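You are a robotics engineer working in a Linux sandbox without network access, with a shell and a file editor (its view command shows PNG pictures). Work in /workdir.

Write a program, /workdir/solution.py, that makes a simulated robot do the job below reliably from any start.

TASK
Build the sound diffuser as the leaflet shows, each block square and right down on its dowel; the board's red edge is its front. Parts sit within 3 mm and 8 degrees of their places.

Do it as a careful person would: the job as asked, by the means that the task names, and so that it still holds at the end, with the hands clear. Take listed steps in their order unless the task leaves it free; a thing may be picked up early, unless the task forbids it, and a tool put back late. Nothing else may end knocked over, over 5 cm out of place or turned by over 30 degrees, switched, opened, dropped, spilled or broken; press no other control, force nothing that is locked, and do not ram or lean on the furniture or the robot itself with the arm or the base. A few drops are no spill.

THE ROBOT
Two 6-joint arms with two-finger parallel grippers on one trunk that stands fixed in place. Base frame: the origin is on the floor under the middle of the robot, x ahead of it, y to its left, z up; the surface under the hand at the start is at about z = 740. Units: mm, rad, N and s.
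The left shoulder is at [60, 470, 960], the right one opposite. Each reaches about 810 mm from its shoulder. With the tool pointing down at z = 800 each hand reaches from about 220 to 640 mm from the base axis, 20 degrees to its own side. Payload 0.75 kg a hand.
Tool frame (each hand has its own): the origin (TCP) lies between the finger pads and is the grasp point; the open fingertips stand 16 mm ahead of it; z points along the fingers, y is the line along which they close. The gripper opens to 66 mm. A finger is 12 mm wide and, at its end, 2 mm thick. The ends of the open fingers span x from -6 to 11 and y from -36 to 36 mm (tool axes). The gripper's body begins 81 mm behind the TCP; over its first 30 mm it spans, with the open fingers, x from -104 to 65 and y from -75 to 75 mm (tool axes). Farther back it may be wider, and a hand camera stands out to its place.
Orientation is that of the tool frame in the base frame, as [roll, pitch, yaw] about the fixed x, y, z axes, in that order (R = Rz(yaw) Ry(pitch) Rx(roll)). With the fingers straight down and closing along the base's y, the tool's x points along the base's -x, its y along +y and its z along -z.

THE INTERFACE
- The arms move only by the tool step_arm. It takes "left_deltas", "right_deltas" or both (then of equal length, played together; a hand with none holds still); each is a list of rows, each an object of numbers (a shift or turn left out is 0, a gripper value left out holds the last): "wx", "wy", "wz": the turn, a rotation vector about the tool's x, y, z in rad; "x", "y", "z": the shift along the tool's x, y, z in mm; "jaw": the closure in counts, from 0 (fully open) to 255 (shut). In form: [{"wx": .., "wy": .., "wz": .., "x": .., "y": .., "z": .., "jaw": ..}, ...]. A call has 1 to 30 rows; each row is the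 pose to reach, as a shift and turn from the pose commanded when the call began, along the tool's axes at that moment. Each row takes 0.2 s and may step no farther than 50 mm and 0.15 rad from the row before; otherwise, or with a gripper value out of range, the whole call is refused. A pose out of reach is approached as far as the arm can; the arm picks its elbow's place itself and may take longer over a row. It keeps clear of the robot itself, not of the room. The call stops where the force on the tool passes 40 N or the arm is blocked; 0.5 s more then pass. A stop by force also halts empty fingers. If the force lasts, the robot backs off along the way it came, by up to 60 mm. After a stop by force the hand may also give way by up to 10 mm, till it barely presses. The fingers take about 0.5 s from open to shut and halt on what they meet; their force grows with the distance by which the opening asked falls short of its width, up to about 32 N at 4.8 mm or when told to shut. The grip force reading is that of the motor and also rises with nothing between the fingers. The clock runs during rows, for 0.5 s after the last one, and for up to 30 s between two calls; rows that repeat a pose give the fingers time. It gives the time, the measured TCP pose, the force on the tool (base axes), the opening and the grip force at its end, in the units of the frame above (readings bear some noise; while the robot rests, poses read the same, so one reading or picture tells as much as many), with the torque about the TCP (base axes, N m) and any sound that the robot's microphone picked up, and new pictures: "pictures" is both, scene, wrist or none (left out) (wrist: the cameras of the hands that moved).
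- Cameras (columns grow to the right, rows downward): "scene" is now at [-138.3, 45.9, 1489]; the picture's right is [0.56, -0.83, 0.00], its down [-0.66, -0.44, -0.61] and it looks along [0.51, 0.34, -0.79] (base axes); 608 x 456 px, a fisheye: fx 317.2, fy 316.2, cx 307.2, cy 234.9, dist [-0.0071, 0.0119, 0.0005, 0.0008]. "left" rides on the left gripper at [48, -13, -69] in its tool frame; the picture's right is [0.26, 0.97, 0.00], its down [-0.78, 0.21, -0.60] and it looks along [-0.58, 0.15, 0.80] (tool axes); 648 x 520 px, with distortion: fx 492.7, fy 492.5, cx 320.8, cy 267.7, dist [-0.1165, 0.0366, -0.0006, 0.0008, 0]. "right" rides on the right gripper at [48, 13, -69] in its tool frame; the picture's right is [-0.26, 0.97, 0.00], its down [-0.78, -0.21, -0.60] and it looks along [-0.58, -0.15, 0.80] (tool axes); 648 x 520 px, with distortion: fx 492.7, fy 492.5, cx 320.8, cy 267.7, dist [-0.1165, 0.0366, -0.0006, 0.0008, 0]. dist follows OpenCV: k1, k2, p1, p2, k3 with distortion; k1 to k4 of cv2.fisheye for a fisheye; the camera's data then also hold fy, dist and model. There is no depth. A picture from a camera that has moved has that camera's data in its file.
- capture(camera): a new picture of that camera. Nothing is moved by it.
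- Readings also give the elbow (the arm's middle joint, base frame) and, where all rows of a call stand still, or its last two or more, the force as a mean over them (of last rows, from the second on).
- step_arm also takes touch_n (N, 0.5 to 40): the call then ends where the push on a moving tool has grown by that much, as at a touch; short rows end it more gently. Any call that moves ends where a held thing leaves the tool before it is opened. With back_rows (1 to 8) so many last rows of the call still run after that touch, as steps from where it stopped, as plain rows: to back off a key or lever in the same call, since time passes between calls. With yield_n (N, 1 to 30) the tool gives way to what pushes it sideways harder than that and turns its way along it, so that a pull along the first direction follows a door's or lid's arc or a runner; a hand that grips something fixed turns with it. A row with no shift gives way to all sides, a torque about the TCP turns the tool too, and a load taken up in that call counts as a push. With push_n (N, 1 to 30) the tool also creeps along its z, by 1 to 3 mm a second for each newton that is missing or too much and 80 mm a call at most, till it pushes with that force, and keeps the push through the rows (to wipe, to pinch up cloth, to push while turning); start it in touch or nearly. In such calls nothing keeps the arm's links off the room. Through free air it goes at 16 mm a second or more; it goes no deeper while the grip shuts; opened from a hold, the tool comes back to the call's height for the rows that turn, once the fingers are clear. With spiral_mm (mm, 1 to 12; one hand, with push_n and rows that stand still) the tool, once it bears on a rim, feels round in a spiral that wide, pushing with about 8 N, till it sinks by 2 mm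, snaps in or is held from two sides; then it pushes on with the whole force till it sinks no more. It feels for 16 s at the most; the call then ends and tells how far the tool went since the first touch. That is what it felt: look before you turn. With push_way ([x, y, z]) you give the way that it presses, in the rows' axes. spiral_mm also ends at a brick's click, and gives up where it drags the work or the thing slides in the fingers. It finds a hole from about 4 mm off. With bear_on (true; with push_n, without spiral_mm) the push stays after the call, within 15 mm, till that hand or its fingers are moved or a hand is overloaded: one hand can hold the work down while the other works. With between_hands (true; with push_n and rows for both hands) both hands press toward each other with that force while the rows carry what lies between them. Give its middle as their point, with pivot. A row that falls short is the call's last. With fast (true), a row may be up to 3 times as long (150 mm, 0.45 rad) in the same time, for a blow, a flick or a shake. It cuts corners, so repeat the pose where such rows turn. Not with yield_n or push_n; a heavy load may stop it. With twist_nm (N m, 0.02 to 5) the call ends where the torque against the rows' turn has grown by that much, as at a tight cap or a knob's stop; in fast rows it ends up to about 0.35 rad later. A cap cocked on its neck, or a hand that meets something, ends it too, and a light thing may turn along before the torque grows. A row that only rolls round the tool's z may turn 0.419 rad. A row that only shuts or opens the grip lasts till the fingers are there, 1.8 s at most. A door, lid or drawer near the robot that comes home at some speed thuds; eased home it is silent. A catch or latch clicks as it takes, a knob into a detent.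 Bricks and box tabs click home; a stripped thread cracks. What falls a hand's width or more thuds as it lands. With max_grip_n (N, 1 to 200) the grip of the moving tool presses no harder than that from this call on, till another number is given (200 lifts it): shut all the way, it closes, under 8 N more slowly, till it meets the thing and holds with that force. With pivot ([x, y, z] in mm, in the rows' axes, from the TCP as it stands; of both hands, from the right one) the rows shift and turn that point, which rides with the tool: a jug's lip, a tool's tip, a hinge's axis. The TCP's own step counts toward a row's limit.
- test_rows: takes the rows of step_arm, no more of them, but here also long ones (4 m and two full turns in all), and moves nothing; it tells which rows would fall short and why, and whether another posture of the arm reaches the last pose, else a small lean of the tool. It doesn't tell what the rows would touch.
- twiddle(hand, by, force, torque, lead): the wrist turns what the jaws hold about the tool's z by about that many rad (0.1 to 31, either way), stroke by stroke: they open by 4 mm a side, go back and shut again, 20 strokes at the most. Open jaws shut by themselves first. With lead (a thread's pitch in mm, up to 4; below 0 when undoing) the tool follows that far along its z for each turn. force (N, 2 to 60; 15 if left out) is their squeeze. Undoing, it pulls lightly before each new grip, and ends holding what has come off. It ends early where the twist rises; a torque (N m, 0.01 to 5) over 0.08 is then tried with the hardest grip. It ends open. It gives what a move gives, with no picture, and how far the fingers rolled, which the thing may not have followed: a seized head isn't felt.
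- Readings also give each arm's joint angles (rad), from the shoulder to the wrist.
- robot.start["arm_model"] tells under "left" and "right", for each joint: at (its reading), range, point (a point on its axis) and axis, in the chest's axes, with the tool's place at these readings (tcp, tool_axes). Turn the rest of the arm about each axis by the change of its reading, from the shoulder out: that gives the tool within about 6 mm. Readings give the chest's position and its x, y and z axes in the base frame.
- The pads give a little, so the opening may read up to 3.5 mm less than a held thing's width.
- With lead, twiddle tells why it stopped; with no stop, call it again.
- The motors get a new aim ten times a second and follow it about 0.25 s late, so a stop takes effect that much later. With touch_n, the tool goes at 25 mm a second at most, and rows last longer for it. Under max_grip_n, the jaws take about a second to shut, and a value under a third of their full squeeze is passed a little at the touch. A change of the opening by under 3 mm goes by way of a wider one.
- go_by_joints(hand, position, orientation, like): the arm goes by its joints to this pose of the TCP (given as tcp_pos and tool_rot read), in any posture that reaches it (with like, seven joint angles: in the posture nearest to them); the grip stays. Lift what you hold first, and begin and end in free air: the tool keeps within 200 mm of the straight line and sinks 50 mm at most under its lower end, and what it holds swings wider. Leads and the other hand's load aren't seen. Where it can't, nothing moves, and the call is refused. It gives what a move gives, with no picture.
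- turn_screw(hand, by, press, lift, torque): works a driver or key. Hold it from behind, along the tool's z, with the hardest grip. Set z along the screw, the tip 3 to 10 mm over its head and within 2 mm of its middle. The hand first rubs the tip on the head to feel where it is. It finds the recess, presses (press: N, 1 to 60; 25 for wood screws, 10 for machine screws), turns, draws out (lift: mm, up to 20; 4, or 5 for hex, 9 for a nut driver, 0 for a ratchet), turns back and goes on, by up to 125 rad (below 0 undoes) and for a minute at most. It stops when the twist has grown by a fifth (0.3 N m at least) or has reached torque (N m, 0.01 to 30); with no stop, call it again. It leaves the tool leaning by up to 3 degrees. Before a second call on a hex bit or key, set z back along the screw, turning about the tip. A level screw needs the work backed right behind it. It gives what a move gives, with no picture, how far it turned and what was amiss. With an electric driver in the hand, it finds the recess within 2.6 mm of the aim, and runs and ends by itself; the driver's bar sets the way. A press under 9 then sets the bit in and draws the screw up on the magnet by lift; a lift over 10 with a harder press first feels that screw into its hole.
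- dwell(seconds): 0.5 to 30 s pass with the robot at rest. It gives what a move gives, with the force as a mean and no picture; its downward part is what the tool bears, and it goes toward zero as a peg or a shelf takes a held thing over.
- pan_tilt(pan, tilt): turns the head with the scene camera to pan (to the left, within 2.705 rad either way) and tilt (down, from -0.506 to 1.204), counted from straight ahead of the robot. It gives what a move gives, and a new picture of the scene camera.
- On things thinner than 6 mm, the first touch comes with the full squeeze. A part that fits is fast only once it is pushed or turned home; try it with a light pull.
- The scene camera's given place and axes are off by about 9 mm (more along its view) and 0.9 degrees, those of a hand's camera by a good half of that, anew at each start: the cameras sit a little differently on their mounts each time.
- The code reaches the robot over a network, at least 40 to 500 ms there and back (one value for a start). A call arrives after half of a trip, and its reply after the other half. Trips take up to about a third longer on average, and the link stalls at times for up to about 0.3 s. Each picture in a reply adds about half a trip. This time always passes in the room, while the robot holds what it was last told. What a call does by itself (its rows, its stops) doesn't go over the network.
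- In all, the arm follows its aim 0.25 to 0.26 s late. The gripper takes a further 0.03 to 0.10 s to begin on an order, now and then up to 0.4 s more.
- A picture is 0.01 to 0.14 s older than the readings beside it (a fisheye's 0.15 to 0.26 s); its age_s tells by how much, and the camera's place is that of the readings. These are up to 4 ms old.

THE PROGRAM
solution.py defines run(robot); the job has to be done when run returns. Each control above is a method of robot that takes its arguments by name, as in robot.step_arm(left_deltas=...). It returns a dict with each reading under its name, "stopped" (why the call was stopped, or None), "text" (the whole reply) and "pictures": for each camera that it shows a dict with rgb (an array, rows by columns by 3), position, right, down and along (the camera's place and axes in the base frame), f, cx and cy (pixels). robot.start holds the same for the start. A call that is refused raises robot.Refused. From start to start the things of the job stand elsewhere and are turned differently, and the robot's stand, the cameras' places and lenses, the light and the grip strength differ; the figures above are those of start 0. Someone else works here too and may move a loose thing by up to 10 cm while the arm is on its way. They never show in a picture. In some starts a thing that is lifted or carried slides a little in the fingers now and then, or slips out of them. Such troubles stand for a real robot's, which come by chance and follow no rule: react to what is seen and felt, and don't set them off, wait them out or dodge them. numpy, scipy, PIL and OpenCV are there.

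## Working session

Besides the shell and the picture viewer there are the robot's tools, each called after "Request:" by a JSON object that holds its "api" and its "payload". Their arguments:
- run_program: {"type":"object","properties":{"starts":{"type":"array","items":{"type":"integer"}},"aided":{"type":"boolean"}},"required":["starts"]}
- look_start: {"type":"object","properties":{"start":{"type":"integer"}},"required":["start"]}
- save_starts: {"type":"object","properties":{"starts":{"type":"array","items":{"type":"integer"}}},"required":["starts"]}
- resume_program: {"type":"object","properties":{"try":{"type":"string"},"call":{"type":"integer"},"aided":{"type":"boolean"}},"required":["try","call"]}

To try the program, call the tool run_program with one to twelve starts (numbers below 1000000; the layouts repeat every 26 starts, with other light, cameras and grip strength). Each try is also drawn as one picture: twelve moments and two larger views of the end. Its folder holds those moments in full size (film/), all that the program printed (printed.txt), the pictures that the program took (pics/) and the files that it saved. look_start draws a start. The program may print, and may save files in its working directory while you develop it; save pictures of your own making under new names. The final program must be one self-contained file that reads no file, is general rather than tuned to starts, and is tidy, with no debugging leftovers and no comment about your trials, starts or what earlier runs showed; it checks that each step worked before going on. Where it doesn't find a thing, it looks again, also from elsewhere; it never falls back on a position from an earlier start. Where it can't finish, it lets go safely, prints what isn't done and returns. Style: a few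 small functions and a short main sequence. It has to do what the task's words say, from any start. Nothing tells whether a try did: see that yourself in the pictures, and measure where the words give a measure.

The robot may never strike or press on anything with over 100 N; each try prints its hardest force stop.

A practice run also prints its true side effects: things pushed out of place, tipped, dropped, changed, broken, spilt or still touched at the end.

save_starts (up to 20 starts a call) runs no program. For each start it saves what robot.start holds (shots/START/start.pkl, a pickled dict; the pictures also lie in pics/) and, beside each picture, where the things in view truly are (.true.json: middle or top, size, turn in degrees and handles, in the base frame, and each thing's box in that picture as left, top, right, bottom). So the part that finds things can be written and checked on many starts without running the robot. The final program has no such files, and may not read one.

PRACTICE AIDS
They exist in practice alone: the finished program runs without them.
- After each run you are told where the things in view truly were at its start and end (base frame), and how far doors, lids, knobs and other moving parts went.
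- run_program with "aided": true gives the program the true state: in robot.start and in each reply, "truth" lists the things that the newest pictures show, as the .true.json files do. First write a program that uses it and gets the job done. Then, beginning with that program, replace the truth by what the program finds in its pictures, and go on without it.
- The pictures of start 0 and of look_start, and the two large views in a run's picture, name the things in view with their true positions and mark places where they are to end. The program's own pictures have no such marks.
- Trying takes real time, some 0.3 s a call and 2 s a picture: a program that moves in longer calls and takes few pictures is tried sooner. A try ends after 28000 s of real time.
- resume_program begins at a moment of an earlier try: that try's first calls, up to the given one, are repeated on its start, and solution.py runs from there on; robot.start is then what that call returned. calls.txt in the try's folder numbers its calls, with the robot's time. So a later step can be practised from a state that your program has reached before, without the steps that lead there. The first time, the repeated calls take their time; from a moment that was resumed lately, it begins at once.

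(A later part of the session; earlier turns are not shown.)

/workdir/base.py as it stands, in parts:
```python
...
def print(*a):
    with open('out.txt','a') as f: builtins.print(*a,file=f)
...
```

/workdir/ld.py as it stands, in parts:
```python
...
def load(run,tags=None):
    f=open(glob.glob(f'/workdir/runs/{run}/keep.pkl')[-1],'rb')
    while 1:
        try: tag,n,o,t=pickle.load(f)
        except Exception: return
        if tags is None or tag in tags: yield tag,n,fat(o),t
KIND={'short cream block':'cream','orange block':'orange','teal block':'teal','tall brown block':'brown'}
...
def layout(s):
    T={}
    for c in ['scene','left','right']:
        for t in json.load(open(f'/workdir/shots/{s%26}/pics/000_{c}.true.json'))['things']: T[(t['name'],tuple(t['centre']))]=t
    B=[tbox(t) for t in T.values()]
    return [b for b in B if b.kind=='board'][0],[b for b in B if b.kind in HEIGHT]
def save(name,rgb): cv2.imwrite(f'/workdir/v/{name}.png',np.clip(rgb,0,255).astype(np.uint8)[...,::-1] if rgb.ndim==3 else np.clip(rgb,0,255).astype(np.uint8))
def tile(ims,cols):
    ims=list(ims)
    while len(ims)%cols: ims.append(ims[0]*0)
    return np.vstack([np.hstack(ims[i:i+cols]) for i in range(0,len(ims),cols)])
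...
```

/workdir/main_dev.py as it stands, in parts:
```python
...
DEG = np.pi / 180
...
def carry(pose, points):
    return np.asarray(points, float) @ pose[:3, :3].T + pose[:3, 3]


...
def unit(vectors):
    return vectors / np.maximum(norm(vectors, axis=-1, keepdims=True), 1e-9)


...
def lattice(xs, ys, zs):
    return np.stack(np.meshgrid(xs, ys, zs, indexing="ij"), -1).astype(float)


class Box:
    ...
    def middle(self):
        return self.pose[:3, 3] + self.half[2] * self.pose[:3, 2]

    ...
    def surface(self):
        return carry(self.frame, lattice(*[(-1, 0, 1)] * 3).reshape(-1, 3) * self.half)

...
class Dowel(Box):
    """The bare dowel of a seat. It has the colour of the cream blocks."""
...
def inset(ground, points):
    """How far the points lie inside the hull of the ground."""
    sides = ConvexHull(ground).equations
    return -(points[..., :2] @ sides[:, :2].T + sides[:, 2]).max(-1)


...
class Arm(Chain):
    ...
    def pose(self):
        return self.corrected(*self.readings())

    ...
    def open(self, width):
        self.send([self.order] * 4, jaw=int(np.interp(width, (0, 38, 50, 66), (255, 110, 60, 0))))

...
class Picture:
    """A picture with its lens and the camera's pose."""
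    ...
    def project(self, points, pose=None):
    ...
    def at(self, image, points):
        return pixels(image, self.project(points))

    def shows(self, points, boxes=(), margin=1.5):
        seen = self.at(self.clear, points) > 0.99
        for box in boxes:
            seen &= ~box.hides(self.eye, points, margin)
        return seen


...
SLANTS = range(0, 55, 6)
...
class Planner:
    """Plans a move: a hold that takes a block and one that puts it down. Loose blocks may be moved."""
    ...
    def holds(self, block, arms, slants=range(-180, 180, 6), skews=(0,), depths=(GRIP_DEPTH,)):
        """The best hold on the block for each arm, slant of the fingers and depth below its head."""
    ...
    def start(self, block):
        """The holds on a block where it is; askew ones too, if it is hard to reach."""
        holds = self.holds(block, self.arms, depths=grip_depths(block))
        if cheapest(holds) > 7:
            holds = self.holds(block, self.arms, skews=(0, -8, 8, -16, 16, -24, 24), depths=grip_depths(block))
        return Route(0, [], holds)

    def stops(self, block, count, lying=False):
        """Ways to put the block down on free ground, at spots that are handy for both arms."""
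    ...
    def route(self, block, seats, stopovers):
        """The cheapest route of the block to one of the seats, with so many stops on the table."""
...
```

Request:
{"api": "run_program", "payload": {"starts": [115,128,119,1002,1005,1006], "aided": true}}

```text
start 115: the program ran to its end; ended at 1602 s after 865 calls; force stops 0; side effects: none; picture: runs/021_start115/film.png
truly, at the start (base frame, mm): dowelled board middle [557.0, 131.0, 755.0], turned -93.0 degrees; short cream block middle [371.0, 271.0, 752.0], turned -129.0 degrees; short cream block middle [369.0, -4.0, 752.0], turned -34.0 degrees; short cream block middle [337.0, -131.0, 752.0], turned -111.0 degrees; short cream block middle [438.0, 334.0, 752.0], turned -79.0 degrees; teal block middle [412.0, 168.0, 777.0], turned -101.0 degrees; teal block middle [349.0, 93.0, 777.0], turned 39.0 degrees; orange block middle [455.0, -55.0, 765.0], turned -98.0 degrees; teal block middle [466.0, 266.0, 777.0], turned -68.0 degrees; teal block middle [580.0, 297.0, 777.0], turned -82.0 degrees; tall brown block middle [536.0, -25.0, 790.0], turned -97.0 degrees; orange block middle [486.0, -121.0, 765.0], turned -178.0 degrees; orange block middle [712.0, 375.0, 765.0], turned -42.0 degrees; tall brown block middle [647.0, 278.0, 790.0], turned -90.0 degrees; tall brown block middle [624.0, -16.0, 790.0], turned -101.0 degrees; tall brown block middle [629.0, -131.0, 790.0], turned -94.0 degrees
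truly, at the end (base frame, mm): dowelled board middle [556.0, 129.0, 755.0], turned -94.0 degrees; short cream block middle [535.0, 111.0, 770.0], turned -94.0 degrees; short cream block middle [579.0, 188.0, 770.0], turned 176.0 degrees; short cream block middle [612.0, 66.0, 770.0], turned -94.0 degrees; short cream block middle [497.0, 153.0, 770.0], turned -4.0 degrees; teal block middle [532.0, 71.0, 795.0], turned -94.0 degrees; teal block middle [614.0, 106.0, 795.0], turned -3.0 degrees; orange block middle [572.0, 68.0, 783.0], turned -94.0 degrees; teal block middle [540.0, 191.0, 795.0], turned -93.0 degrees; teal block middle [577.0, 148.0, 795.0], turned -93.0 degrees; tall brown block middle [574.0, 108.0, 808.0], turned -94.0 degrees; orange block middle [617.0, 146.0, 783.0], turned -94.0 degrees; orange block middle [495.0, 113.0, 783.0], turned -93.0 degrees; tall brown block middle [619.0, 186.0, 808.0], turned -93.0 degrees; tall brown block middle [537.0, 151.0, 808.0], turned -94.0 degrees; tall brown block middle [492.0, 73.0, 808.0], turned -3.0 degrees

start 128: the program ran to its end; ended at 1638 s after 908 calls; force stops 0; side effects: none; picture: runs/021_start128/film.png
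truly, at the start (base frame, mm): dowelled board middle [562.0, 138.0, 755.0], turned -92.0 degrees; short cream block middle [342.0, 226.0, 752.0], turned 64.0 degrees; short cream block middle [409.0, 81.0, 752.0], turned -93.0 degrees; short cream block middle [344.0, -32.0, 752.0], turned -96.0 degrees; short cream block middle [370.0, 333.0, 752.0], turned -133.0 degrees; teal block middle [425.0, 189.0, 777.0], turned -94.0 degrees; teal block middle [347.0, 71.0, 777.0], turned -74.0 degrees; orange block middle [486.0, 2.0, 765.0], turned -2.0 degrees; teal block middle [559.0, 343.0, 777.0], turned -90.0 degrees; teal block middle [450.0, 282.0, 777.0], turned -76.0 degrees; tall brown block middle [563.0, 0.0, 790.0], turned -96.0 degrees; orange block middle [460.0, -124.0, 765.0], turned -92.0 degrees; orange block middle [620.0, 336.0, 765.0], turned -84.0 degrees; tall brown block middle [625.0, 281.0, 790.0], turned -90.0 degrees; tall brown block middle [621.0, -6.0, 790.0], turned -84.0 degrees; tall brown block middle [612.0, -119.0, 790.0], turned -91.0 degrees
truly, at the end (base frame, mm): dowelled board middle [562.0, 135.0, 755.0], turned -92.0 degrees; short cream block middle [541.0, 116.0, 770.0], turned 88.0 degrees; short cream block middle [584.0, 194.0, 770.0], turned -93.0 degrees; short cream block middle [619.0, 73.0, 770.0], turned -92.0 degrees; short cream block middle [503.0, 157.0, 770.0], turned -93.0 degrees; teal block middle [583.0, 154.0, 795.0], turned -92.0 degrees; teal block middle [539.0, 76.0, 795.0], turned -2.0 degrees; orange block middle [580.0, 74.0, 783.0], turned 88.0 degrees; teal block middle [621.0, 113.0, 795.0], turned -92.0 degrees; teal block middle [544.0, 196.0, 795.0], turned -92.0 degrees; tall brown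 block middle [581.0, 114.0, 808.0], turned -92.0 degrees; orange block middle [622.0, 153.0, 783.0], turned -3.0 degrees; orange block middle [501.0, 118.0, 783.0], turned -2.0 degrees; tall brown block middle [624.0, 193.0, 808.0], turned -93.0 degrees; tall brown block middle [543.0, 156.0, 808.0], turned 88.0 degrees; tall brown block middle [499.0, 78.0, 808.0], turned -2.0 degrees

start 119: the program ran to its end; ended at 2407 s after 1106 calls; force stops 0; side effects: none; picture: runs/021_start119/film.png
truly, at the start (base frame, mm): dowelled board middle [454.0, 124.0, 755.0], turned -84.0 degrees; short cream block middle [287.0, 258.0, 752.0], turned 151.0 degrees; short cream block middle [304.0, 80.0, 752.0], turned -123.0 degrees; short cream block middle [303.0, 4.0, 752.0], turned -121.0 degrees; short cream block middle [433.0, 342.0, 752.0], turned -79.0 degrees; teal block middle [291.0, 153.0, 777.0], turned -20.0 degrees; teal block middle [392.0, -13.0, 777.0], turned -87.0 degrees; orange block middle [417.0, -78.0, 765.0], turned -83.0 degrees; teal block middle [550.0, 374.0, 777.0], turned -91.0 degrees; teal block middle [422.0, 275.0, 777.0], turned -116.0 degrees; tall brown block middle [489.0, -32.0, 790.0], turned -88.0 degrees; orange block middle [484.0, -127.0, 765.0], turned -93.0 degrees; orange block middle [621.0, 361.0, 765.0], turned 42.0 degrees; tall brown block middle [560.0, 292.0, 790.0], turned -8.0 degrees; tall brown block middle [607.0, -23.0, 790.0], turned -94.0 degrees; tall brown block middle [595.0, -99.0, 790.0], turned -94.0 degrees
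truly, at the end (base frame, mm): dowelled board middle [452.0, 123.0, 755.0], turned -84.0 degrees; short cream block middle [434.0, 101.0, 770.0], turned 96.0 degrees; short cream block middle [465.0, 185.0, 770.0], turned 5.0 degrees; short cream block middle [518.0, 70.0, 770.0], turned -174.0 degrees; short cream block middle [390.0, 137.0, 770.0], turned 96.0 degrees; teal block middle [291.0, 153.0, 777.0], turned -20.0 degrees; teal block middle [392.0, -13.0, 777.0], turned -87.0 degrees; orange block middle [510.0, 149.0, 783.0], turned -174.0 degrees; teal block middle [550.0, 374.0, 777.0], turned -91.0 degrees; teal block middle [295.0, 44.0, 777.0], turned -87.0 degrees; tall brown block middle [489.0, -32.0, 790.0], turned -88.0 degrees; orange block middle [484.0, -127.0, 765.0], turned -93.0 degrees; orange block middle [478.0, 66.0, 783.0], turned -84.0 degrees; tall brown block middle [560.0, 292.0, 790.0], turned -8.0 degrees; tall brown block middle [607.0, -23.0, 790.0], turned -94.0 degrees; tall brown block middle [595.0, -99.0, 790.0], turned -94.0 degrees
Taking stock again: no block for the next dowel can be reached.
Taking stock again: no block for the next dowel can be reached.
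Taking stock again: no block for the next dowel can be reached.
Taking stock again: no block for the next dowel can be reached.
Taking stock again: no block for the next dowel can be reached.
Taking stock again: no block for the next dowel can be reached.
Taking stock again: no block for the next dowel can be reached.
Taking stock again: no block for the next dowel can be reached.
Not done. Blocks still to be set: brown, teal, teal, brown, teal, brown, teal, orange, brown

start 1002: the program ran to its end; ended at 3082 s after 1547 calls; force stops 0; side effects: none; picture: runs/021_start1002/film.png
truly, at the start (base frame, mm): dowelled board middle [518.0, 183.0, 755.0], turned -100.0 degrees; short cream block middle [309.0, 158.0, 752.0], turned -93.0 degrees; short cream block middle [338.0, 61.0, 752.0], turned -95.0 degrees; short cream block middle [292.0, -34.0, 752.0], turned -82.0 degrees; short cream block middle [374.0, 361.0, 752.0], turned -95.0 degrees; teal block middle [434.0, 325.0, 777.0], turned -85.0 degrees; teal block middle [409.0, 28.0, 777.0], turned -92.0 degrees; orange block middle [403.0, -69.0, 765.0], turned -123.0 degrees; teal block middle [492.0, 381.0, 777.0], turned -87.0 degrees; teal block middle [490.0, 323.0, 777.0], turned -89.0 degrees; tall brown block middle [475.0, 24.0, 790.0], turned -100.0 degrees; orange block middle [475.0, -43.0, 765.0], turned -90.0 degrees; orange block middle [621.0, 419.0, 765.0], turned -83.0 degrees; tall brown block middle [596.0, 336.0, 790.0], turned -77.0 degrees; tall brown block middle [585.0, 3.0, 790.0], turned -110.0 degrees; tall brown block middle [558.0, -116.0, 790.0], turned 178.0 degrees
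truly, at the end (base frame, mm): dowelled board middle [514.0, 183.0, 755.0], turned -101.0 degrees; short cream block middle [491.0, 168.0, 770.0], turned -11.0 degrees; short cream block middle [545.0, 238.0, 770.0], turned -101.0 degrees; short cream block middle [562.0, 113.0, 770.0], turned -11.0 degrees; short cream block middle [459.0, 214.0, 770.0], turned -101.0 degrees; teal block middle [538.0, 199.0, 795.0], turned -101.0 degrees; teal block middle [569.0, 153.0, 795.0], turned -101.0 degrees; orange block middle [577.0, 192.0, 783.0], turned -102.0 degrees; teal block middle [506.0, 246.0, 795.0], turned -101.0 degrees; teal block middle [483.0, 128.0, 795.0], turned 169.0 degrees; tall brown block middle [530.0, 160.0, 808.0], turned -101.0 degrees; orange block middle [451.0, 175.0, 783.0], turned -101.0 degrees; orange block middle [523.0, 121.0, 783.0], turned 169.0 degrees; tall brown block middle [584.0, 231.0, 808.0], turned -101.0 degrees; tall brown block middle [498.0, 207.0, 808.0], turned -101.0 degrees; tall brown block middle [444.0, 136.0, 808.0], turned -101.0 degrees
Taking stock again: the left arm: practice drop.
Taking stock again: the left arm: practice drop.
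Taking stock again: the left arm: practice drop.
Taking stock again: the left arm: practice drop.
Taking stock again: the teal block stands on its head.

start 1005: the program ran to its end; ended at 2826 s after 1225 calls; force stops 0; side effects: none; picture: runs/021_start1005/film.png
truly, at the start (base frame, mm): dowelled board middle [526.0, 132.0, 755.0], turned -82.0 degrees; short cream block middle [336.0, 287.0, 752.0], turned -78.0 degrees; short cream block middle [314.0, 175.0, 752.0], turned -154.0 degrees; short cream block middle [294.0, -119.0, 752.0], turned -91.0 degrees; short cream block middle [416.0, 346.0, 752.0], turned -90.0 degrees; teal block middle [421.0, 279.0, 777.0], turned -74.0 degrees; teal block middle [355.0, -8.0, 777.0], turned -106.0 degrees; orange block middle [423.0, -91.0, 765.0], turned -92.0 degrees; teal block middle [576.0, 369.0, 777.0], turned -103.0 degrees; teal block middle [486.0, 298.0, 777.0], turned -114.0 degrees; tall brown block middle [490.0, -32.0, 790.0], turned -89.0 degrees; orange block middle [530.0, -100.0, 765.0], turned -92.0 degrees; orange block middle [616.0, 306.0, 765.0], turned -104.0 degrees; tall brown block middle [551.0, 272.0, 790.0], turned 87.0 degrees; tall brown block middle [602.0, -22.0, 790.0], turned -57.0 degrees; tall brown block middle [610.0, -89.0, 790.0], turned -114.0 degrees
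truly, at the end (base frame, mm): dowelled board middle [523.0, 134.0, 755.0], turned -82.0 degrees; short cream block middle [535.0, 196.0, 770.0], turned -83.0 degrees; short cream block middle [506.0, 112.0, 770.0], turned -172.0 degrees; short cream block middle [590.0, 83.0, 770.0], turned 7.0 degrees; short cream block middle [461.0, 146.0, 770.0], turned -172.0 degrees; teal block middle [308.0, -88.0, 777.0], turned -164.0 degrees; teal block middle [424.0, -59.0, 777.0], turned -121.0 degrees; orange block middle [551.0, 77.0, 783.0], turned -172.0 degrees; teal block middle [576.0, 369.0, 777.0], turned -103.0 degrees; teal block middle [318.0, 87.0, 777.0], turned -146.0 degrees; tall brown block middle [508.0, -22.0, 790.0], turned -48.0 degrees; orange block middle [352.0, -64.0, 759.0], turned -62.0 degrees; orange block middle [580.0, 162.0, 783.0], turned 7.0 degrees; tall brown block middle [551.0, 272.0, 790.0], turned 87.0 degrees; tall brown block middle [602.0, -22.0, 790.0], turned -57.0 degrees; tall brown block middle [610.0, -89.0, 790.0], turned -114.0 degrees
Taking stock again: the right arm: practice drop.
Taking stock again: no block for the next dowel can be reached.
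Taking stock again: no block for the next dowel can be reached.
Taking stock again: no block for the next dowel can be reached.
Taking stock again: no block for the next dowel can be reached.
Taking stock again: no block for the next dowel can be reached.
Taking stock again: no block for the next dowel can be reached.
Taking stock again: no block for the next dowel can be reached.
Not done. Blocks still to be set: brown, teal, teal, brown, teal, brown, teal, orange, brown

start 1006: the program ran to its end; ended at 3489 s after 1466 calls; force stops 0; side effects: none; picture: runs/021_start1006/film.png
truly, at the start (base frame, mm): dowelled board middle [520.0, 126.0, 755.0], turned -97.0 degrees; short cream block middle [373.0, 288.0, 752.0], turned -114.0 degrees; short cream block middle [371.0, -15.0, 752.0], turned -126.0 degrees; short cream block middle [350.0, -81.0, 752.0], turned 165.0 degrees; short cream block middle [441.0, 262.0, 752.0], turned -98.0 degrees; teal block middle [349.0, 176.0, 777.0], turned -91.0 degrees; teal block middle [381.0, 94.0, 777.0], turned -95.0 degrees; orange block middle [483.0, -130.0, 765.0], turned -95.0 degrees; teal block middle [585.0, 364.0, 777.0], turned -86.0 degrees; teal block middle [516.0, 272.0, 777.0], turned -114.0 degrees; tall brown block middle [518.0, -29.0, 790.0], turned -92.0 degrees; orange block middle [446.0, -20.0, 765.0], turned -96.0 degrees; orange block middle [669.0, 359.0, 765.0], turned 168.0 degrees; tall brown block middle [636.0, 281.0, 790.0], turned -130.0 degrees; tall brown block middle [656.0, 82.0, 790.0], turned -95.0 degrees; tall brown block middle [615.0, -61.0, 790.0], turned -86.0 degrees
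truly, at the end (base frame, mm): dowelled board middle [522.0, 124.0, 755.0], turned -96.0 degrees; short cream block middle [548.0, 181.0, 770.0], turned -96.0 degrees; short cream block middle [500.0, 106.0, 770.0], turned -96.0 degrees; short cream block middle [576.0, 58.0, 770.0], turned 174.0 degrees; short cream block middle [465.0, 150.0, 770.0], turned -96.0 degrees; teal block middle [357.0, -66.0, 777.0], turned -151.0 degrees; teal block middle [382.0, 269.0, 777.0], turned -32.0 degrees; orange block middle [584.0, 138.0, 783.0], turned -96.0 degrees; teal block middle [585.0, 364.0, 777.0], turned -86.0 degrees; teal block middle [516.0, 272.0, 777.0], turned -114.0 degrees; tall brown block middle [518.0, -29.0, 790.0], turned -92.0 degrees; orange block middle [536.0, 62.0, 783.0], turned -96.0 degrees; orange block middle [359.0, 112.0, 759.0], turned -51.0 degrees; tall brown block middle [636.0, 281.0, 790.0], turned -130.0 degrees; tall brown block middle [656.0, 82.0, 790.0], turned -95.0 degrees; tall brown block middle [615.0, -61.0, 790.0], turned -86.0 degrees
Taking stock again: the left arm: practice drop.
Taking stock again: the left arm: practice drop.
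Taking stock again: the left arm: practice drop.
Taking stock again: the orange block stands on its head.
Taking stock again: the left arm: practice drop.
Taking stock again: the left arm: practice drop.
Taking stock again: the orange block stands on its head.
Taking stock again: the left arm: practice drop.
Taking stock again: the orange block has shifted too far in the fingers.
Not done. Blocks still to be set: brown, teal, teal, brown, teal, brown, teal, orange, brown
```

```bash
cd /workdir; python3 rep.py 021 | cut -c1-2600; cat dry1.txt | cut -c1-420
```

```text
021_start1002 C12(@149 settle12) C0(@187 sway4) C0(@221 [236 482s] DROP [305.6, 158.3, 810.8] [337 701s] STOCK 13 2 []) C0(@340 settle9) C0(@376 [395 822s] DROP [462.2, 215.9, 814.5] [495 1039s] STOCK 12 3 [('cream', array([480., 226., 777.]), array([0.2 , 0.28, 0.94]))]) cl6(@501 seated0.68 [515 1100s] DROP [385.4, 46.5, 888.0] [614 1306s] STOCK 12 3 [('cream', array([330., 129., 753.]), array([-0., -0., -1.]))]) cl36 C42 O18 O0 or0(@757 down[-0.14, -0.11, 3.7] slide0[-1 -4  0] slide2[-1  0 -2]) O0(@783 down[0.04, -0.66, 3.72]) T12(@820 slide2[1 0 1] settle9) T6 T6 T24(@936 [950 1904s] DROP [501.3, 284.0, 929.0] [1051 2125s] STOCK 5 10 [('teal', array([526., 367., 759.]), array([ 0.45, -0.89, -0.  ]))]) bl6(@1057 pre0.69 down[1.19, -0.72, 4.25]) tl54 T6(@1120 [1120 2293s] TROUBLE the teal block stands on its head [1219 2502s] STOCK 5 10 [('teal', array([331., 115., 778.]), array([-0., -0., -1.]))]) tl24 tl54(@1256 moved4) T6 B12(@1329 load0.84 board0.42 settle14) B12(@1380 down[0.38, -0.99, 3.54] slide2[1 0 1]) B36(@1423 down[-0.3, -2.56, 2.42]) br12 B0 [1547 3082s] real 2135 cpu 328
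021_start1005 C30(@148 down[-0.39, 2.77, -3.05] slide0[-3 -1  0] settle9) C0(@184 sway4) C6 tl18(@254 load0.77) tl24 C36 or6(@347 load0.77) O18 O6(@409 sway0 settle10) or6(@458 [472 968s] DROP [468.8, -43.9, 915.7] [572 1190s] STOCK 9 6 [('orange', array([355., -61., 759.]), array([-0.45,  0.89,  0.  ]))]) tr6(@579 down[-0.57, 0.48, 3.66]) br18(@608 [632 1355s] TROUBLE no block for the next dowel can be reached [731 1601s] STOCK 9 6 [('orange', array([355., -61., 759.]), array([-0.45,  0.89,  0.  ]))] [731 1601s] TROUBLE no block for the next dowel can be reached [829 1841s] STOCK 9 6 [('orange', array([355., -61., 759.]), array([-0.46,  0.89, -0.  ]))] [829 1841s] TROUBLE no block for the next dowel can be reached [927 2080s] STOCK 9 6 [('orange', array([355., -61., 759.]), array([-0.46,  0.89,  0.  ]))] [927 2080s] TROUBLE no block for the next dowel can be reached [1025 2314s] STOCK 9 6 [('orange', array([355., -61., 759.]), array([-0.45,  0.89,  0.  ]))] [1025 2314s] TROUBLE no block for the next dowel can be reached [1123 2556s] STOCK 9 6 [('orange', array([354., -61., 759.]), array([-0.46,  0.89,  0.  ]))] [1123 2556s] TROUBLE no block for the next dowel can be reached [1221 2789s] STOCK 9 6 [('orange', array([355., -61., 759.]), array([-0.45,  0.89,  0.  ]))] [1221 2789s] TROUBLE no block for the next dowel can be reached) [1225 2826s] real 3679 cpu 1709
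021_start1006 C30(@150 sway1 settle11 bmove3) C0(@190 down[-2.49, 2.79, -0.29] slide0[-3  0  0]) C0(@223 settle11) C0(@260 board0.72 [270 591s] DROP [444.0, 258.3, 791.6] [370 834s] STOCK 12 3 []) C0(@373 settle9) O12(@410 down[2.15, -1.01, 2.83] slide0[ 1 -3  0] slide2[1 0 1] sway4 settle12) or12(@458 slide0[-2 -2 -3] slide1[2 1 2]) O12(@485 slide0[-1 -4  0] sway6 settle10) ol12(@529 board0.73 down[0.43, -0.92, 4.62] slide0[ 3 -2  0] [544 1216s] DROP [666.9, 351.7, 905.2] [645 1453s] STOCK 9 6 [('orange', array([664., 340., 759.]), array([0.29, 0.96, 0.  ]))]) ol6(@652 board0.69 slide0[ 0 -3 -1] [666 1520s] DROP [611.1, 188.3, 925.0] [765 1747s] STOCK 9 6 [('orange', array([686., 206., 759.]), array([ 0.01, -1.  , -0.  ]))]) tl12 tl0 ol0(@834 load0.68 slide0[ 1 -3  1] slide2[ 0 -1  0]) ol48(@867 moved3) O0(@895 board0.7 [895 2075s] TROUBLE the orange block stands on its head [993 2302s] STOCK 9 6 [('orange', array([355., 163., 765.]), array([ 0.,  0., -1.]))]) ol42(@999 down[-0.14, -0.5, 3.52]) ol54(@1031 board0.72 [1043 2442s] DROP [365.7, 117.8, 797.5] [1142 2678s] STOCK 9 6 [('orange', array([356., 114., 759.]), array([0.77, 0.63, 0.  ]))]) ol54(@1148 board0.7 [1162 2738s] DROP [366.9, 120.6, 883.8] [1262 2975s] STOCK 9 6 [('orange', array([355., 118., 759.]), array([-0.77, -0.64,  0.  ]))]) ol48 O0(@1296 board0.73 [1296 3069s] TROUBLE the orange block stands on its head [1394 3289s] STOCK 9 6 [('orange', array([355., 162., 765.]), array([ 0., -0., -1.]))]) ol42 ol54(@1432 [1445 3437s] DROP [367.4, 117.7, 782.7]) ol54(@1449 load0.63 slide0[-5 10 10] [1449 3453s] TROUBLE the orange block has shifted too far in the fingers) ol26(@1452 slide0[-2  2 -4] slide1[-1  1 -4]) [1466 3489s] real 2554 cpu 518
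021_start115 br30(@152 load0.77 slide0[-1 -3  0]) C36(@178 slide1[3 3 1] sway1) C6 C0(@248 slide1[0 5 1]) C0(@282 slide1[0 3 0]) O30(@313 down[1.23, -0.68, 5.27]) or6 O18(@377 sway1) ol24(@417 slide1[-2 -1 -2]) O6 T30(@477 slide2[ 1 -1  1] slide3[ 1 -1  1] sway1) T18 T18(@554 slide1[1 4 0] slide2[1 0 1]) T6(@593 slide2[1 0 1]) B30(@632 load0.72 sway2) B30(@676 board0.0) br30(@720 load0.82 down[-0.16, 0.27, 4.52]) B18(@747 load0.84 slide2[1 0 1]) br54(@791 load0.61 slide0[-3 -2  0]) B6(@817 load0.81 slide1[0 2 0]) [865 1602s] real 1211 cpu 161
021_start119 C6(@148 sway1) C0(@180 board0.67) C0 tl12 C36 O6 ol18 O0(@377 sway3 [410 776s] TROUBLE no block for the next dowel can be reached [509 1008s] STOCK 9 6 [] [509 1008s] TROUBLE no block for the next dowel can be reached [608 1241s] STOCK 9 6 [] [608 1241s] TROUBLE no block for the next dowel can be reached [706 1463s] STOCK 9 6 [] [706 1463s] TROUBLE no block for the next dowel can be reached [805 1689s] STOCK 9 6 [] [805 1689s] TROUBLE no block for the next dowel can be reached [904 1911s] STOCK 9 6 [] [904 1911s] TROUBLE no block for the next dowel can be reached [1003 2142s] STOCK 9 6 [] [1003 2142s] TROUBLE no block for the next dowel can be reached [1102 2369s] STOCK 9 6 [] [1102 2369s] TROUBLE no block for the next dowel can be reached) [1106 2406s] real 1896 cpu 401
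021_start128 bl36(@151 load0.61 down[1.12, 0.17, 4.36] slide0[-3 -4  0]) C36(@177 slide1[2 2 0] bmove3) C6(@210 settle9) C0 C0 O24(@310 slide0[-1 -4  0] sway1) or12(@353 slide1[0 5 1] slide2[-2  0 -3]) O18(@379 slide1[2 4 1] sway4 settle11) tl6 O0(@453 sway2) T30(@489 slide2[ 1 -1  1] slide3[ 2 -1  2] sway1) T18(@529 settle9) T18 T6(@609 slide2[1 0 1]) B30(@653 load0.75 slide2[ 1 -1  1] sway4 settle9) B24(@700 board0.0) br24(@751 down[0.6, 1.14, 3.36] slide1[2 4 0]) B18 br42(@825 slide0[4 0 1]) B18 [908 1638s] real 1282 cpu 178
26 ok 1602s cpu134 br C C C tl C bl O br O or O T T T T B B br B br B {}
27 FAIL 3231s cpu3097 C C C C or O ol O or O T T T DROP(618,306,-1) T DROP(355,208,-1) tl T <no block for the next dowel ca> <no block for the next dowel ca> <no block for the next dowel ca> <no block for the next dowel ca> <no block for the next dowel ca> <no block for the next dowel ca> <no block for the next dowel ca> <no block for the next dowel ca> {'load': (1.21, ['build', 'put'], 10)}
28 FAIL 2520s cpu1189 C C C bl DROP(511,-102,-1) cl C O O <no block for the next dowel ca> <no block for the next dowel ca> <no block for the next dowel ca> <no block for the next dowel ca> <no block for the next dowel ca> <no block for the next dowel ca> <no block for the next dowel ca> <no block for the next dowel ca> {'lamp': (-5.81, [], 0)}
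29 ok 2419s cpu378 C C C C O tl O ol O DROP(325,192,0) tl ol O T T T T DROP(457,-91,0) bl tl DROP(359,-98,0) tr T B B br B br B {'lamp': (-1.49, [], 0)}
30 ok 1820s cpu257 C C C cr C O O or O T T T T DROP(480,-79,-1) tr tl T B B br B br B {}
31 FAIL 3026s cpu1170 C C C tl C O DROP(567,-32,0) or O DROP(633,-26,0) ol O bl bl ol O <no block for the next dowel ca> <no block for the next dowel ca> <no block for the next dowel ca> <no block for the next dowel ca> <no block for the next dowel ca> <no block for the next dowel ca> <no block for the next dowel ca> <no block for the next dowel ca> {}
32 ok 1989s cpu89 C C C C O O or O T DROP(581,353,0) T DROP(364,133,1) T T T tl tl T B B br B br B {}
33 FAIL 2555s cpu495 br C DROP(467,-153,-1) C C C or DROP(618,-57,1) tl tl br DROP(452,-90,-1) <no block for the next dowel ca> <no block for the next dowel ca> <no block for the next dowel ca> <no block for the next dowel ca> <no block for the next dowel ca> <no block for the next dowel ca> {}
34 ok 2366s cpu90 br C C C or C O O DROP(561,-2,1) O or DROP(511,339,0) ol O T T T T DROP(527,327,0) tl T B B br B br B {'hand': (0.0, ['build', 'take'], 13)}
```

```bash
cd /workdir && pkill -f dry.py; cat > t1.py <<'E'
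from ld import *
st=[o for _,_,o,_ in load('021_start119',('state',))][-1]
pickle.dump(st,open('st119.pkl','wb'))
pickle.dump([o for _,_,o,_ in load('021_start1005',('state',))][-1],open('st1005.pkl','wb'))
arms,board,loose,seats,seated,ground=st
P=Planner(arms,[board]+loose+seated+[Dowel(s) for s in seats],loose,ground)
print(arms[0].lamp[:24].mean(0),arms[0].lamp_margin,ground.min(0),ground.max(0))
seat=[s for s in seats if s.kind=='orange'][0]; b=[x for x in loose if x.kind=='orange'][0]
f=lambda H:{(k[0].name[0],)+k[1:2]:round(h.cost.item(),1) for k,h in H.items()}
print(seat.middle,f(P.holds(seat,arms[:1],SLANTS)))
print(b.middle,f(P.start(b).onward))
for s in P.stops(b,5): print(s.middle,f(P.holds(s,arms)))
E
python3 t1.py | cut -c1-330
```

```text
[ 252.  416. 1301.] 25.0 [ 259.91 -147.27] [645.43 393.28]
[393.73  96.33 783.22] {('l', 0): 2.5, ('l', 6): 2.8, ('l', 12): 3.2, ('l', 18): 3.7, ('l', 24): 4.3, ('l', 30): 5.1, ('l', 36): 5.9, ('l', 42): 7.9, ('l', 48): 9.3, ('l', 54): 19.1}
[ 483.64 -127.41  765.  ] {('r', -18): 2.1, ('r', -12): 1.9, ('r', -6): 2.7, ('r', 0): 2.7, ('r', 6): 4.7, ('r', 12): 8.5, ('r', 18): 9.7}
[404. 282. 765.] {('l', -54): 14.0, ('l', -48): 12.7, ('l', -42): 11.5, ('l', -36): 3.2, ('l', -30): 11.3, ('l', -24): 3.0, ('l', -18): 2.9, ('l', -12): 2.9, ('l', 12): 3.4, ('l', 18): 3.5, ('l', 24): 3.8, ('l', 30): 4.2, ('l', 36): 4.6, ('l', 42): 5.1, ('l', 48): 5.7, ('l', 54): 6.5}
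[404. 282. 765.] {('l', -54): 14.2, ('l', -48): 13.0, ('l', -42): 12.5, ('l', -36): 12.0, ('l', -30): 5.3, ('l', -24): 2.9, ('l', -18): 2.7, ('l', -12): 3.2, ('l', 12): 3.2, ('l', 18): 3.4, ('l', 24): 3.8, ('l', 30): 4.3, ('l', 36): 4.9, ('l', 42): 5.5, ('l', 48): 6.2, ('l', 54): 6.9, ('l', 60): 9.9, ('l', 66): 17.5}
[404. 282. 765.] {('l', -54): 8.9, ('l', -48): 7.7, ('l', -42): 7.1, ('l', -36): 3.4, ('l', -30): 3.1, ('l', -24): 2.8, ('l', -18): 2.7, ('l', -12): 2.7, ('l', 12): 3.6, ('l', 18): 3.5, ('l', 24): 3.9, ('l', 30): 4.3, ('l', 36): 4.6, ('l', 42): 5.0, ('l', 48): 6.3}
[452. 294. 765.] {('l', -42): 11.4, ('l', -36): 3.7, ('l', -30): 3.4, ('l', -24): 3.1, ('l', -18): 3.1, ('l', 24): 3.8, ('l', 30): 4.2, ('l', 36): 4.6, ('l', 42): 5.7, ('l', 48): 7.1, ('l', 54): 7.7}
[452. 294. 765.] {('l', -54): 21.8, ('l', -48): 13.5, ('l', -42): 9.0, ('l', -36): 4.1, ('l', -30): 3.7, ('l', -24): 3.5, ('l', 24): 3.9, ('l', 30): 4.3, ('l', 36): 4.8, ('l', 42): 5.5, ('l', 48): 6.1, ('l', 54): 7.0}
[452. 294. 765.] {('l', -54): 9.0, ('l', -48): 7.8, ('l', -42): 4.1, ('l', -36): 3.4, ('l', -30): 3.2, ('l', -24): 3.0, ('l', -18): 2.9, ('l', 24): 4.1, ('l', 30): 4.3, ('l', 36): 4.6, ('l', 42): 7.6, ('l', 48): 9.3}
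[356. 270. 765.] {('l', -54): 13.6, ('l', -48): 12.4, ('l', -42): 11.9, ('l', -36): 3.3, ('l', -30): 3.1, ('l', -24): 2.8, ('l', -18): 2.6, ('l', -12): 2.5, ('l', -6): 2.5, ('l', 0): 2.5, ('l', 6): 2.6, ('l', 12): 2.9, ('l', 18): 3.4, ('l', 24): 3.8, ('l', 30): 4.2, ('l', 36): 9.0, ('l', 42): 13.2, ('l', 48): 13.7, ('l', 54): 14
[356. 270. 765.] {('l', -42): 12.4, ('l', -36): 3.2, ('l', -30): 2.9, ('l', -24): 2.6, ('l', -18): 2.5, ('l', -12): 2.4, ('l', -6): 2.4, ('l', 0): 2.5, ('l', 6): 2.7, ('l', 12): 3.0, ('l', 18): 3.3, ('l', 24): 3.8, ('l', 30): 4.4, ('l', 36): 5.0, ('l', 42): 5.8, ('l', 48): 14.3, ('l', 54): 15.7, ('l', 60): 7.0, ('l', 66): 8.7}
[356. 270. 765.] {('l', -54): 15.0, ('l', -48): 5.1, ('l', -42): 4.3, ('l', -36): 11.3, ('l', -30): 4.3, ('l', -24): 2.7, ('l', -18): 2.6, ('l', -12): 2.5, ('l', -6): 2.5, ('l', 0): 2.5, ('l', 6): 2.6, ('l', 12): 2.8, ('l', 18): 3.5, ('l', 24): 3.9, ('l', 30): 4.2, ('l', 36): 7.7, ('l', 42): 8.7, ('l', 48): 13.5, ('l', 54): 20.5
[308. 258. 765.] {('l', -36): 3.2, ('l', -30): 2.9, ('l', -24): 2.6, ('l', -18): 2.4, ('l', -12): 2.3, ('l', -6): 2.2, ('l', 0): 2.2, ('l', 6): 2.4, ('l', 12): 2.9, ('l', 18): 3.4, ('l', 24): 5.8, ('l', 30): 6.2, ('l', 36): 6.4}
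[308. 258. 765.] {('l', -36): 4.7, ('l', -30): 3.3, ('l', -24): 2.5, ('l', -18): 2.3, ('l', -12): 2.2, ('l', -6): 2.2, ('l', 0): 2.3, ('l', 6): 2.5, ('l', 12): 2.9, ('l', 18): 3.4, ('l', 24): 3.9, ('l', 30): 4.9, ('l', 36): 8.4, ('l', 66): 8.4}
[308. 258. 765.] {('l', -54): 17.3, ('l', -48): 14.9, ('l', -42): 12.4, ('l', -36): 3.5, ('l', -30): 2.9, ('l', -24): 2.7, ('l', -18): 2.5, ('l', -12): 2.4, ('l', -6): 2.3, ('l', 0): 2.3, ('l', 6): 2.4, ('l', 12): 2.8, ('l', 18): 3.6, ('l', 24): 5.5, ('l', 30): 7.8, ('l', 36): 12.6, ('l', 42): 13.1, ('l', 48): 13.5, ('l', 54): 1
[548.  -6. 765.] {('l', 24): 10.8, ('r', 24): 14.0, ('r', 30): 11.7, ('r', 36): 11.9, ('r', 42): 12.3}
[548.  -6. 765.] {('r', -54): 23.2, ('r', -48): 21.5, ('r', -42): 20.8, ('r', -36): 20.3, ('l', -30): 14.3, ('r', -30): 19.9, ('r', -24): 7.3, ('r', 24): 10.3, ('r', 30): 10.7, ('r', 36): 11.2, ('r', 42): 12.0, ('r', 48): 13.2, ('r', 54): 15.3, ('r', 60): 27.8, ('r', 66): 34.4}
[548.  -6. 765.] {('l', -42): 16.6, ('l', -36): 15.4, ('l', -30): 12.1, ('r', -30): 29.6, ('r', -24): 23.3, ('r', 30): 26.7, ('r', 36): 27.3, ('r', 42): 28.0, ('r', 48): 32.1, ('r', 54): 34.1}
```

```bash
cd /workdir; pgrep -fa dry.py | head -2; grep -h "hole" runs/021_start1002/out.txt runs/021_start1006/out.txt | awk '{k=$1" "$4; a[k]=a[k]" "$(NF-2)":"$(NF-1)"/"$NF} END{for(k in a) print k,a[k]}' | sort -k1.2n | cut -c1-200; cat > t2.py <<'E'
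from ld import *
import json
o=[]
for s in range(26):
    if s==23: continue
    T={}
    for c in ['scene','left','right']:
        for t in json.load(open(f'/workdir/shots/{s}/pics/000_{c}.true.json'))['things']: T[t['name']]=t
    o.append((s,[(n[:6],round(t['yaw'])) for n,t in T.items() if n not in KIND and 'board' not in n]))
print(o[:3]); print([(s,[y for n,y in l if 'leaf' in n or 'diff' in n]) for s,l in o])
E
python3 t2.py
```

```text
[614 cream  1:0.83/0.44 1:0.9/0.4 1:0.84/0.46 1:0.97/0.27 1:0.97/0.22 1:0.97/0.43 1:0.98/0.43 1:0.89/0.37
[895 orange  1:1.0/0.21
[993 orange  1:0.83/0.52 1:0.92/0.51 1:0.76/0.55 1:0.66/0.61 1:0.9/0.17 1:0.97/0.17 1:0.97/0.29 1:0.97/0.27 1:0.97/0.23 1:0.98/0.35 1:0.87/0.52
[1120 teal  1:1.0/0.28
[1219 teal  1:0.82/0.5 1:0.86/0.23 1:0.99/0.27 1:0.98/0.21 1:0.96/0.44 1:0.99/0.36
[1262 teal  1:0.91/0.87
[1296 orange  1:1.0/0.2
[1394 orange  1:0.93/0.09 1:0.98/0.24 1:0.98/0.38 1:0.96/0.44 1:0.87/0.5
[(0, []), (1, []), (2, [])]
[(0, []), (1, []), (2, []), (3, []), (4, []), (5, []), (6, []), (7, []), (8, []), (9, []), (10, []), (11, []), (12, []), (13, []), (14, []), (15, []), (16, []), (17, []), (18, []), (19, []), (20, []), (21, []), (22, []), (24, []), (25, [])]
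```

```bash
cd /workdir && cat > t3.py <<'E'
from ld import *
ims=[]
for run,n0 in (('021_start1002',1051),('021_start1006',765),('021_start1006',1262)):
    it=load(run,('stock','state'))
    for tag,n,o,t in it:
        if tag=='stock' and n==n0: views=o[0]; st=next(it)[2]; break
    arms,board,loose,seats,seated,ground=st; parts=[board]+loose+seated
    b=[x for x in loose if not x.upright][0]; out=[]
    angles=np.arange(0,360,30)*DEG; rings=np.array([1,3,8,11])[:,None,None]*np.c_[np.cos(angles),np.sin(angles),0*angles]
    for v,end in itertools.product(views,(1,-1)):
        P=carry(b.frame,rings+[0,0,end*b.half[2]]); f=end*unit(v.eye-P[0,0])@b.pose[:3,2]
        if f>.15 and v.shows(P,[x for x in parts if x is not b]).all():
            i,o_=np.median(v.at(v.rgb,P).sum(2).reshape(2,-1),axis=1)+1; u=v.project(P[0].mean(0))
            im=cv2.resize(cv2.getRectSubPix(v.rgb,(80,80),tuple(u)),None,fx=2,fy=2); cv2.circle(im,(80,80),1,(0,255,0),-1); out.append((round(f,2).item(),end,round(float(i/o_),2),im))
    out.sort(key=lambda x:-x[0]); print(run,n0,[x[:3] for x in out]); row=[x[3] for x in out[:6]]; ims+=row+[np.zeros((160,160,3))]*(6-len(row))
save('holes',255*(tile(ims,6)/255)**.7)
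E
python3 t3.py
```

```text
021_start1002 1051 [(0.61, 1, 1.25), (0.39, 1, 1.29), (0.34, 1, 1.43), (0.3, 1, 1.43), (0.27, 1, 1.38), (0.17, 1, 1.29)]
021_start1006 765 [(0.57, 1, 1.19), (0.54, 1, 1.29), (0.33, 1, 1.25)]
021_start1006 1262 [(0.32, 1, 1.05), (0.31, -1, 1.14), (0.29, 1, 0.95)]
```

View /workdir/v/holes.png

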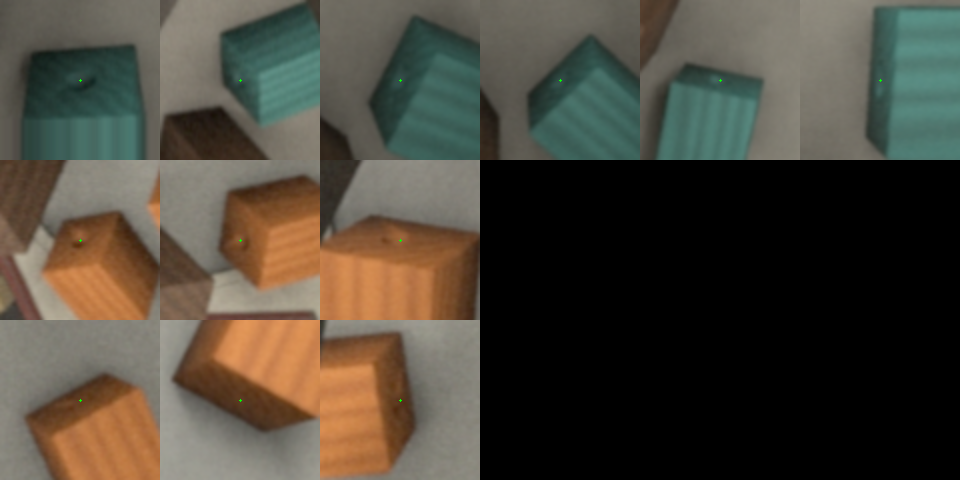

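```bash
cd /workdir; cat > t1.py <<'E'
from ld import *
import cProfile,pstats
arms,board,loose,seats,seated,ground=pickle.load(open('st1005.pkl','rb'))
P=Planner(arms,[board]+loose+seated+[Dowel(s) for s in seats],loose,ground)
seat=[s for s in seats if s.kind=='orange'][0]; b=[x for x in loose if x.kind=='orange'][0]
f=lambda H:' '.join(f"{k[0].name[0]}{k[1]}/{k[2]:.0f}:{h.cost:.0f}" for k,h in H.items() if k[2]==15)
print(seat.middle,f(P.holds(seat,arms[:1],SLANTS)))
print(b.middle,f(P.start(b).onward))
print([s.middle.round() for s in P.stops(b,15)[::3]])
pr=cProfile.Profile(); pr.enable(); r=P.route(b,[seat],2); pr.disable(); print(r.cost,[(h.block.middle.round(),[x.middle.round() for x in h.blockers]) for h in r.holds])
pstats.Stats(pr).sort_stats('cumtime').print_stats(16)
E
OMP_NUM_THREADS=1 python3 t1.py | cut -c1-400 | grep -v '^$'
```

```text
[467.37 111.24 783.28] l0/15:3 l6/15:3 l12/15:3 l18/15:4 l24/15:4 l30/15:5 l36/15:6 l42/15:7 l48/15:8 l54/15:9
[354.67 -60.95 759.  ] r-102/15:30 r-96/15:18 r-90/15:16 l-84/15:12 r-84/15:13 l-78/15:11 r-78/15:12 l-72/15:11 r-72/15:12 l-66/15:11 r-66/15:12 l-60/15:12 r-60/15:12 l-54/15:15 r-54/15:14 r-48/15:22 l-48/15:24 l-42/15:30 r-42/15:29 l-36/15:31 l42/15:31 r42/15:34 r48/15:23 l48/15:28 r54/15:20 l54/15:25 r60/15:19 l60/15:24 r66/15:18 l66/15:28 r72/15:11 l72/15:27 r78/15:11 l78/15:34 r84/15:12 r90/15
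[array([368.,  18., 765.]), array([392.,  66., 765.]), array([356., 186., 765.]), array([380., 126., 765.]), array([320.,   6., 765.]), array([356., -30., 765.]), array([368., 270., 765.]), array([416., 294., 765.]), array([332., 234., 765.]), array([464., 294., 765.]), array([464., 342., 765.]), array([368., 318., 765.]), array([488., -78., 765.]), array([416., 342., 765.]), array([ 380., -102., 
38.98760556153514 [(array([355., -61., 759.]), [array([311., -86., 777.])]), (array([392.,  66., 759.]), []), (array([392.,  66., 759.]), []), (array([368.,  18., 765.]), []), (array([368.,  18., 765.]), []), (array([467., 111., 783.]), [])]
         35279142 function calls (35279141 primitive calls) in 43.367 seconds
   Ordered by: cumulative time
   List reduced from 158 to 16 due to restriction <16>
   ncalls  tottime  percall  cumtime  percall filename:lineno(function)
        1    0.002    0.002   43.374   43.374 /workdir/main_dev.py:1032(route)
       81    0.305    0.004   43.250    0.534 /workdir/main_dev.py:998(holds)
    48212    0.108    0.000   40.606    0.001 /workdir/main_dev.py:1005(<genexpr>)
    32128    1.499    0.000   40.106    0.001 /workdir/main_dev.py:935(rate_hold)
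    77399    0.542    0.000   16.915    0.000 /workdir/main_dev.py:271(reaches)
   114266    2.237    0.000   13.486    0.000 /workdir/main_dev.py:251(inverse)
   508313    7.796    0.000    9.761    0.000 /workdir/main_dev.py:120(distance)
    15752    0.131    0.000    7.955    0.001 /workdir/main_dev.py:167(distances)
   197259    0.570    0.000    7.724    0.000 /workdir/main_dev.py:248(wrist)
    81072    0.306    0.000    6.888    0.000 /workdir/main_dev.py:263(lamp_gap)
   311525    1.341    0.000    6.590    0.000 /workdir/main_dev.py:227(footing)
   316474    2.934    0.000    3.682    0.000 /workdir/main_dev.py:64(nudge)
  1418642    1.091    0.000    3.633    0.000 /workdir/main_dev.py:45(shift)
    44236    0.963    0.000    2.869    0.000 /workdir/main_dev.py:231(links)
```

```bash
cd /workdir && cat > t2.py <<'E'
from ld import *
ims=[]
for s in (15,17,5,1,2,7,12,14):
    S=pickle.load(open(f'shots/{s}/start.pkl','rb')); p=Picture(S['pictures']['scene'])
    g=lattice(np.arange(850,150,-2.5),np.arange(560,-300,-2.5),[740])[:,:,0]; im=p.at(p.rgb,g)
    board,B=layout(s); G=np.vstack([b.surface() for b in B+[board]])[:,:2]
    im[abs(inset(G,g))<1.5]=(255,0,0)
    a=(np.array([-10,0,10])[:,None]+np.arange(0,360,90)).ravel()*DEG; W=np.array([np.cos(a),np.sin(a)])
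    im[abs(((G@W).max(0)-g[...,:2]@W).min(-1))<1.5]=(0,255,0)
    for y in (470,-470): im[abs(np.hypot(g[...,0]-60,g[...,1]-y)-598)<1.3]=(0,0,255)
    ims.append(im)
save('grounds',tile(ims,4))
E
python3 t2.py
```

```text
(no output)
```

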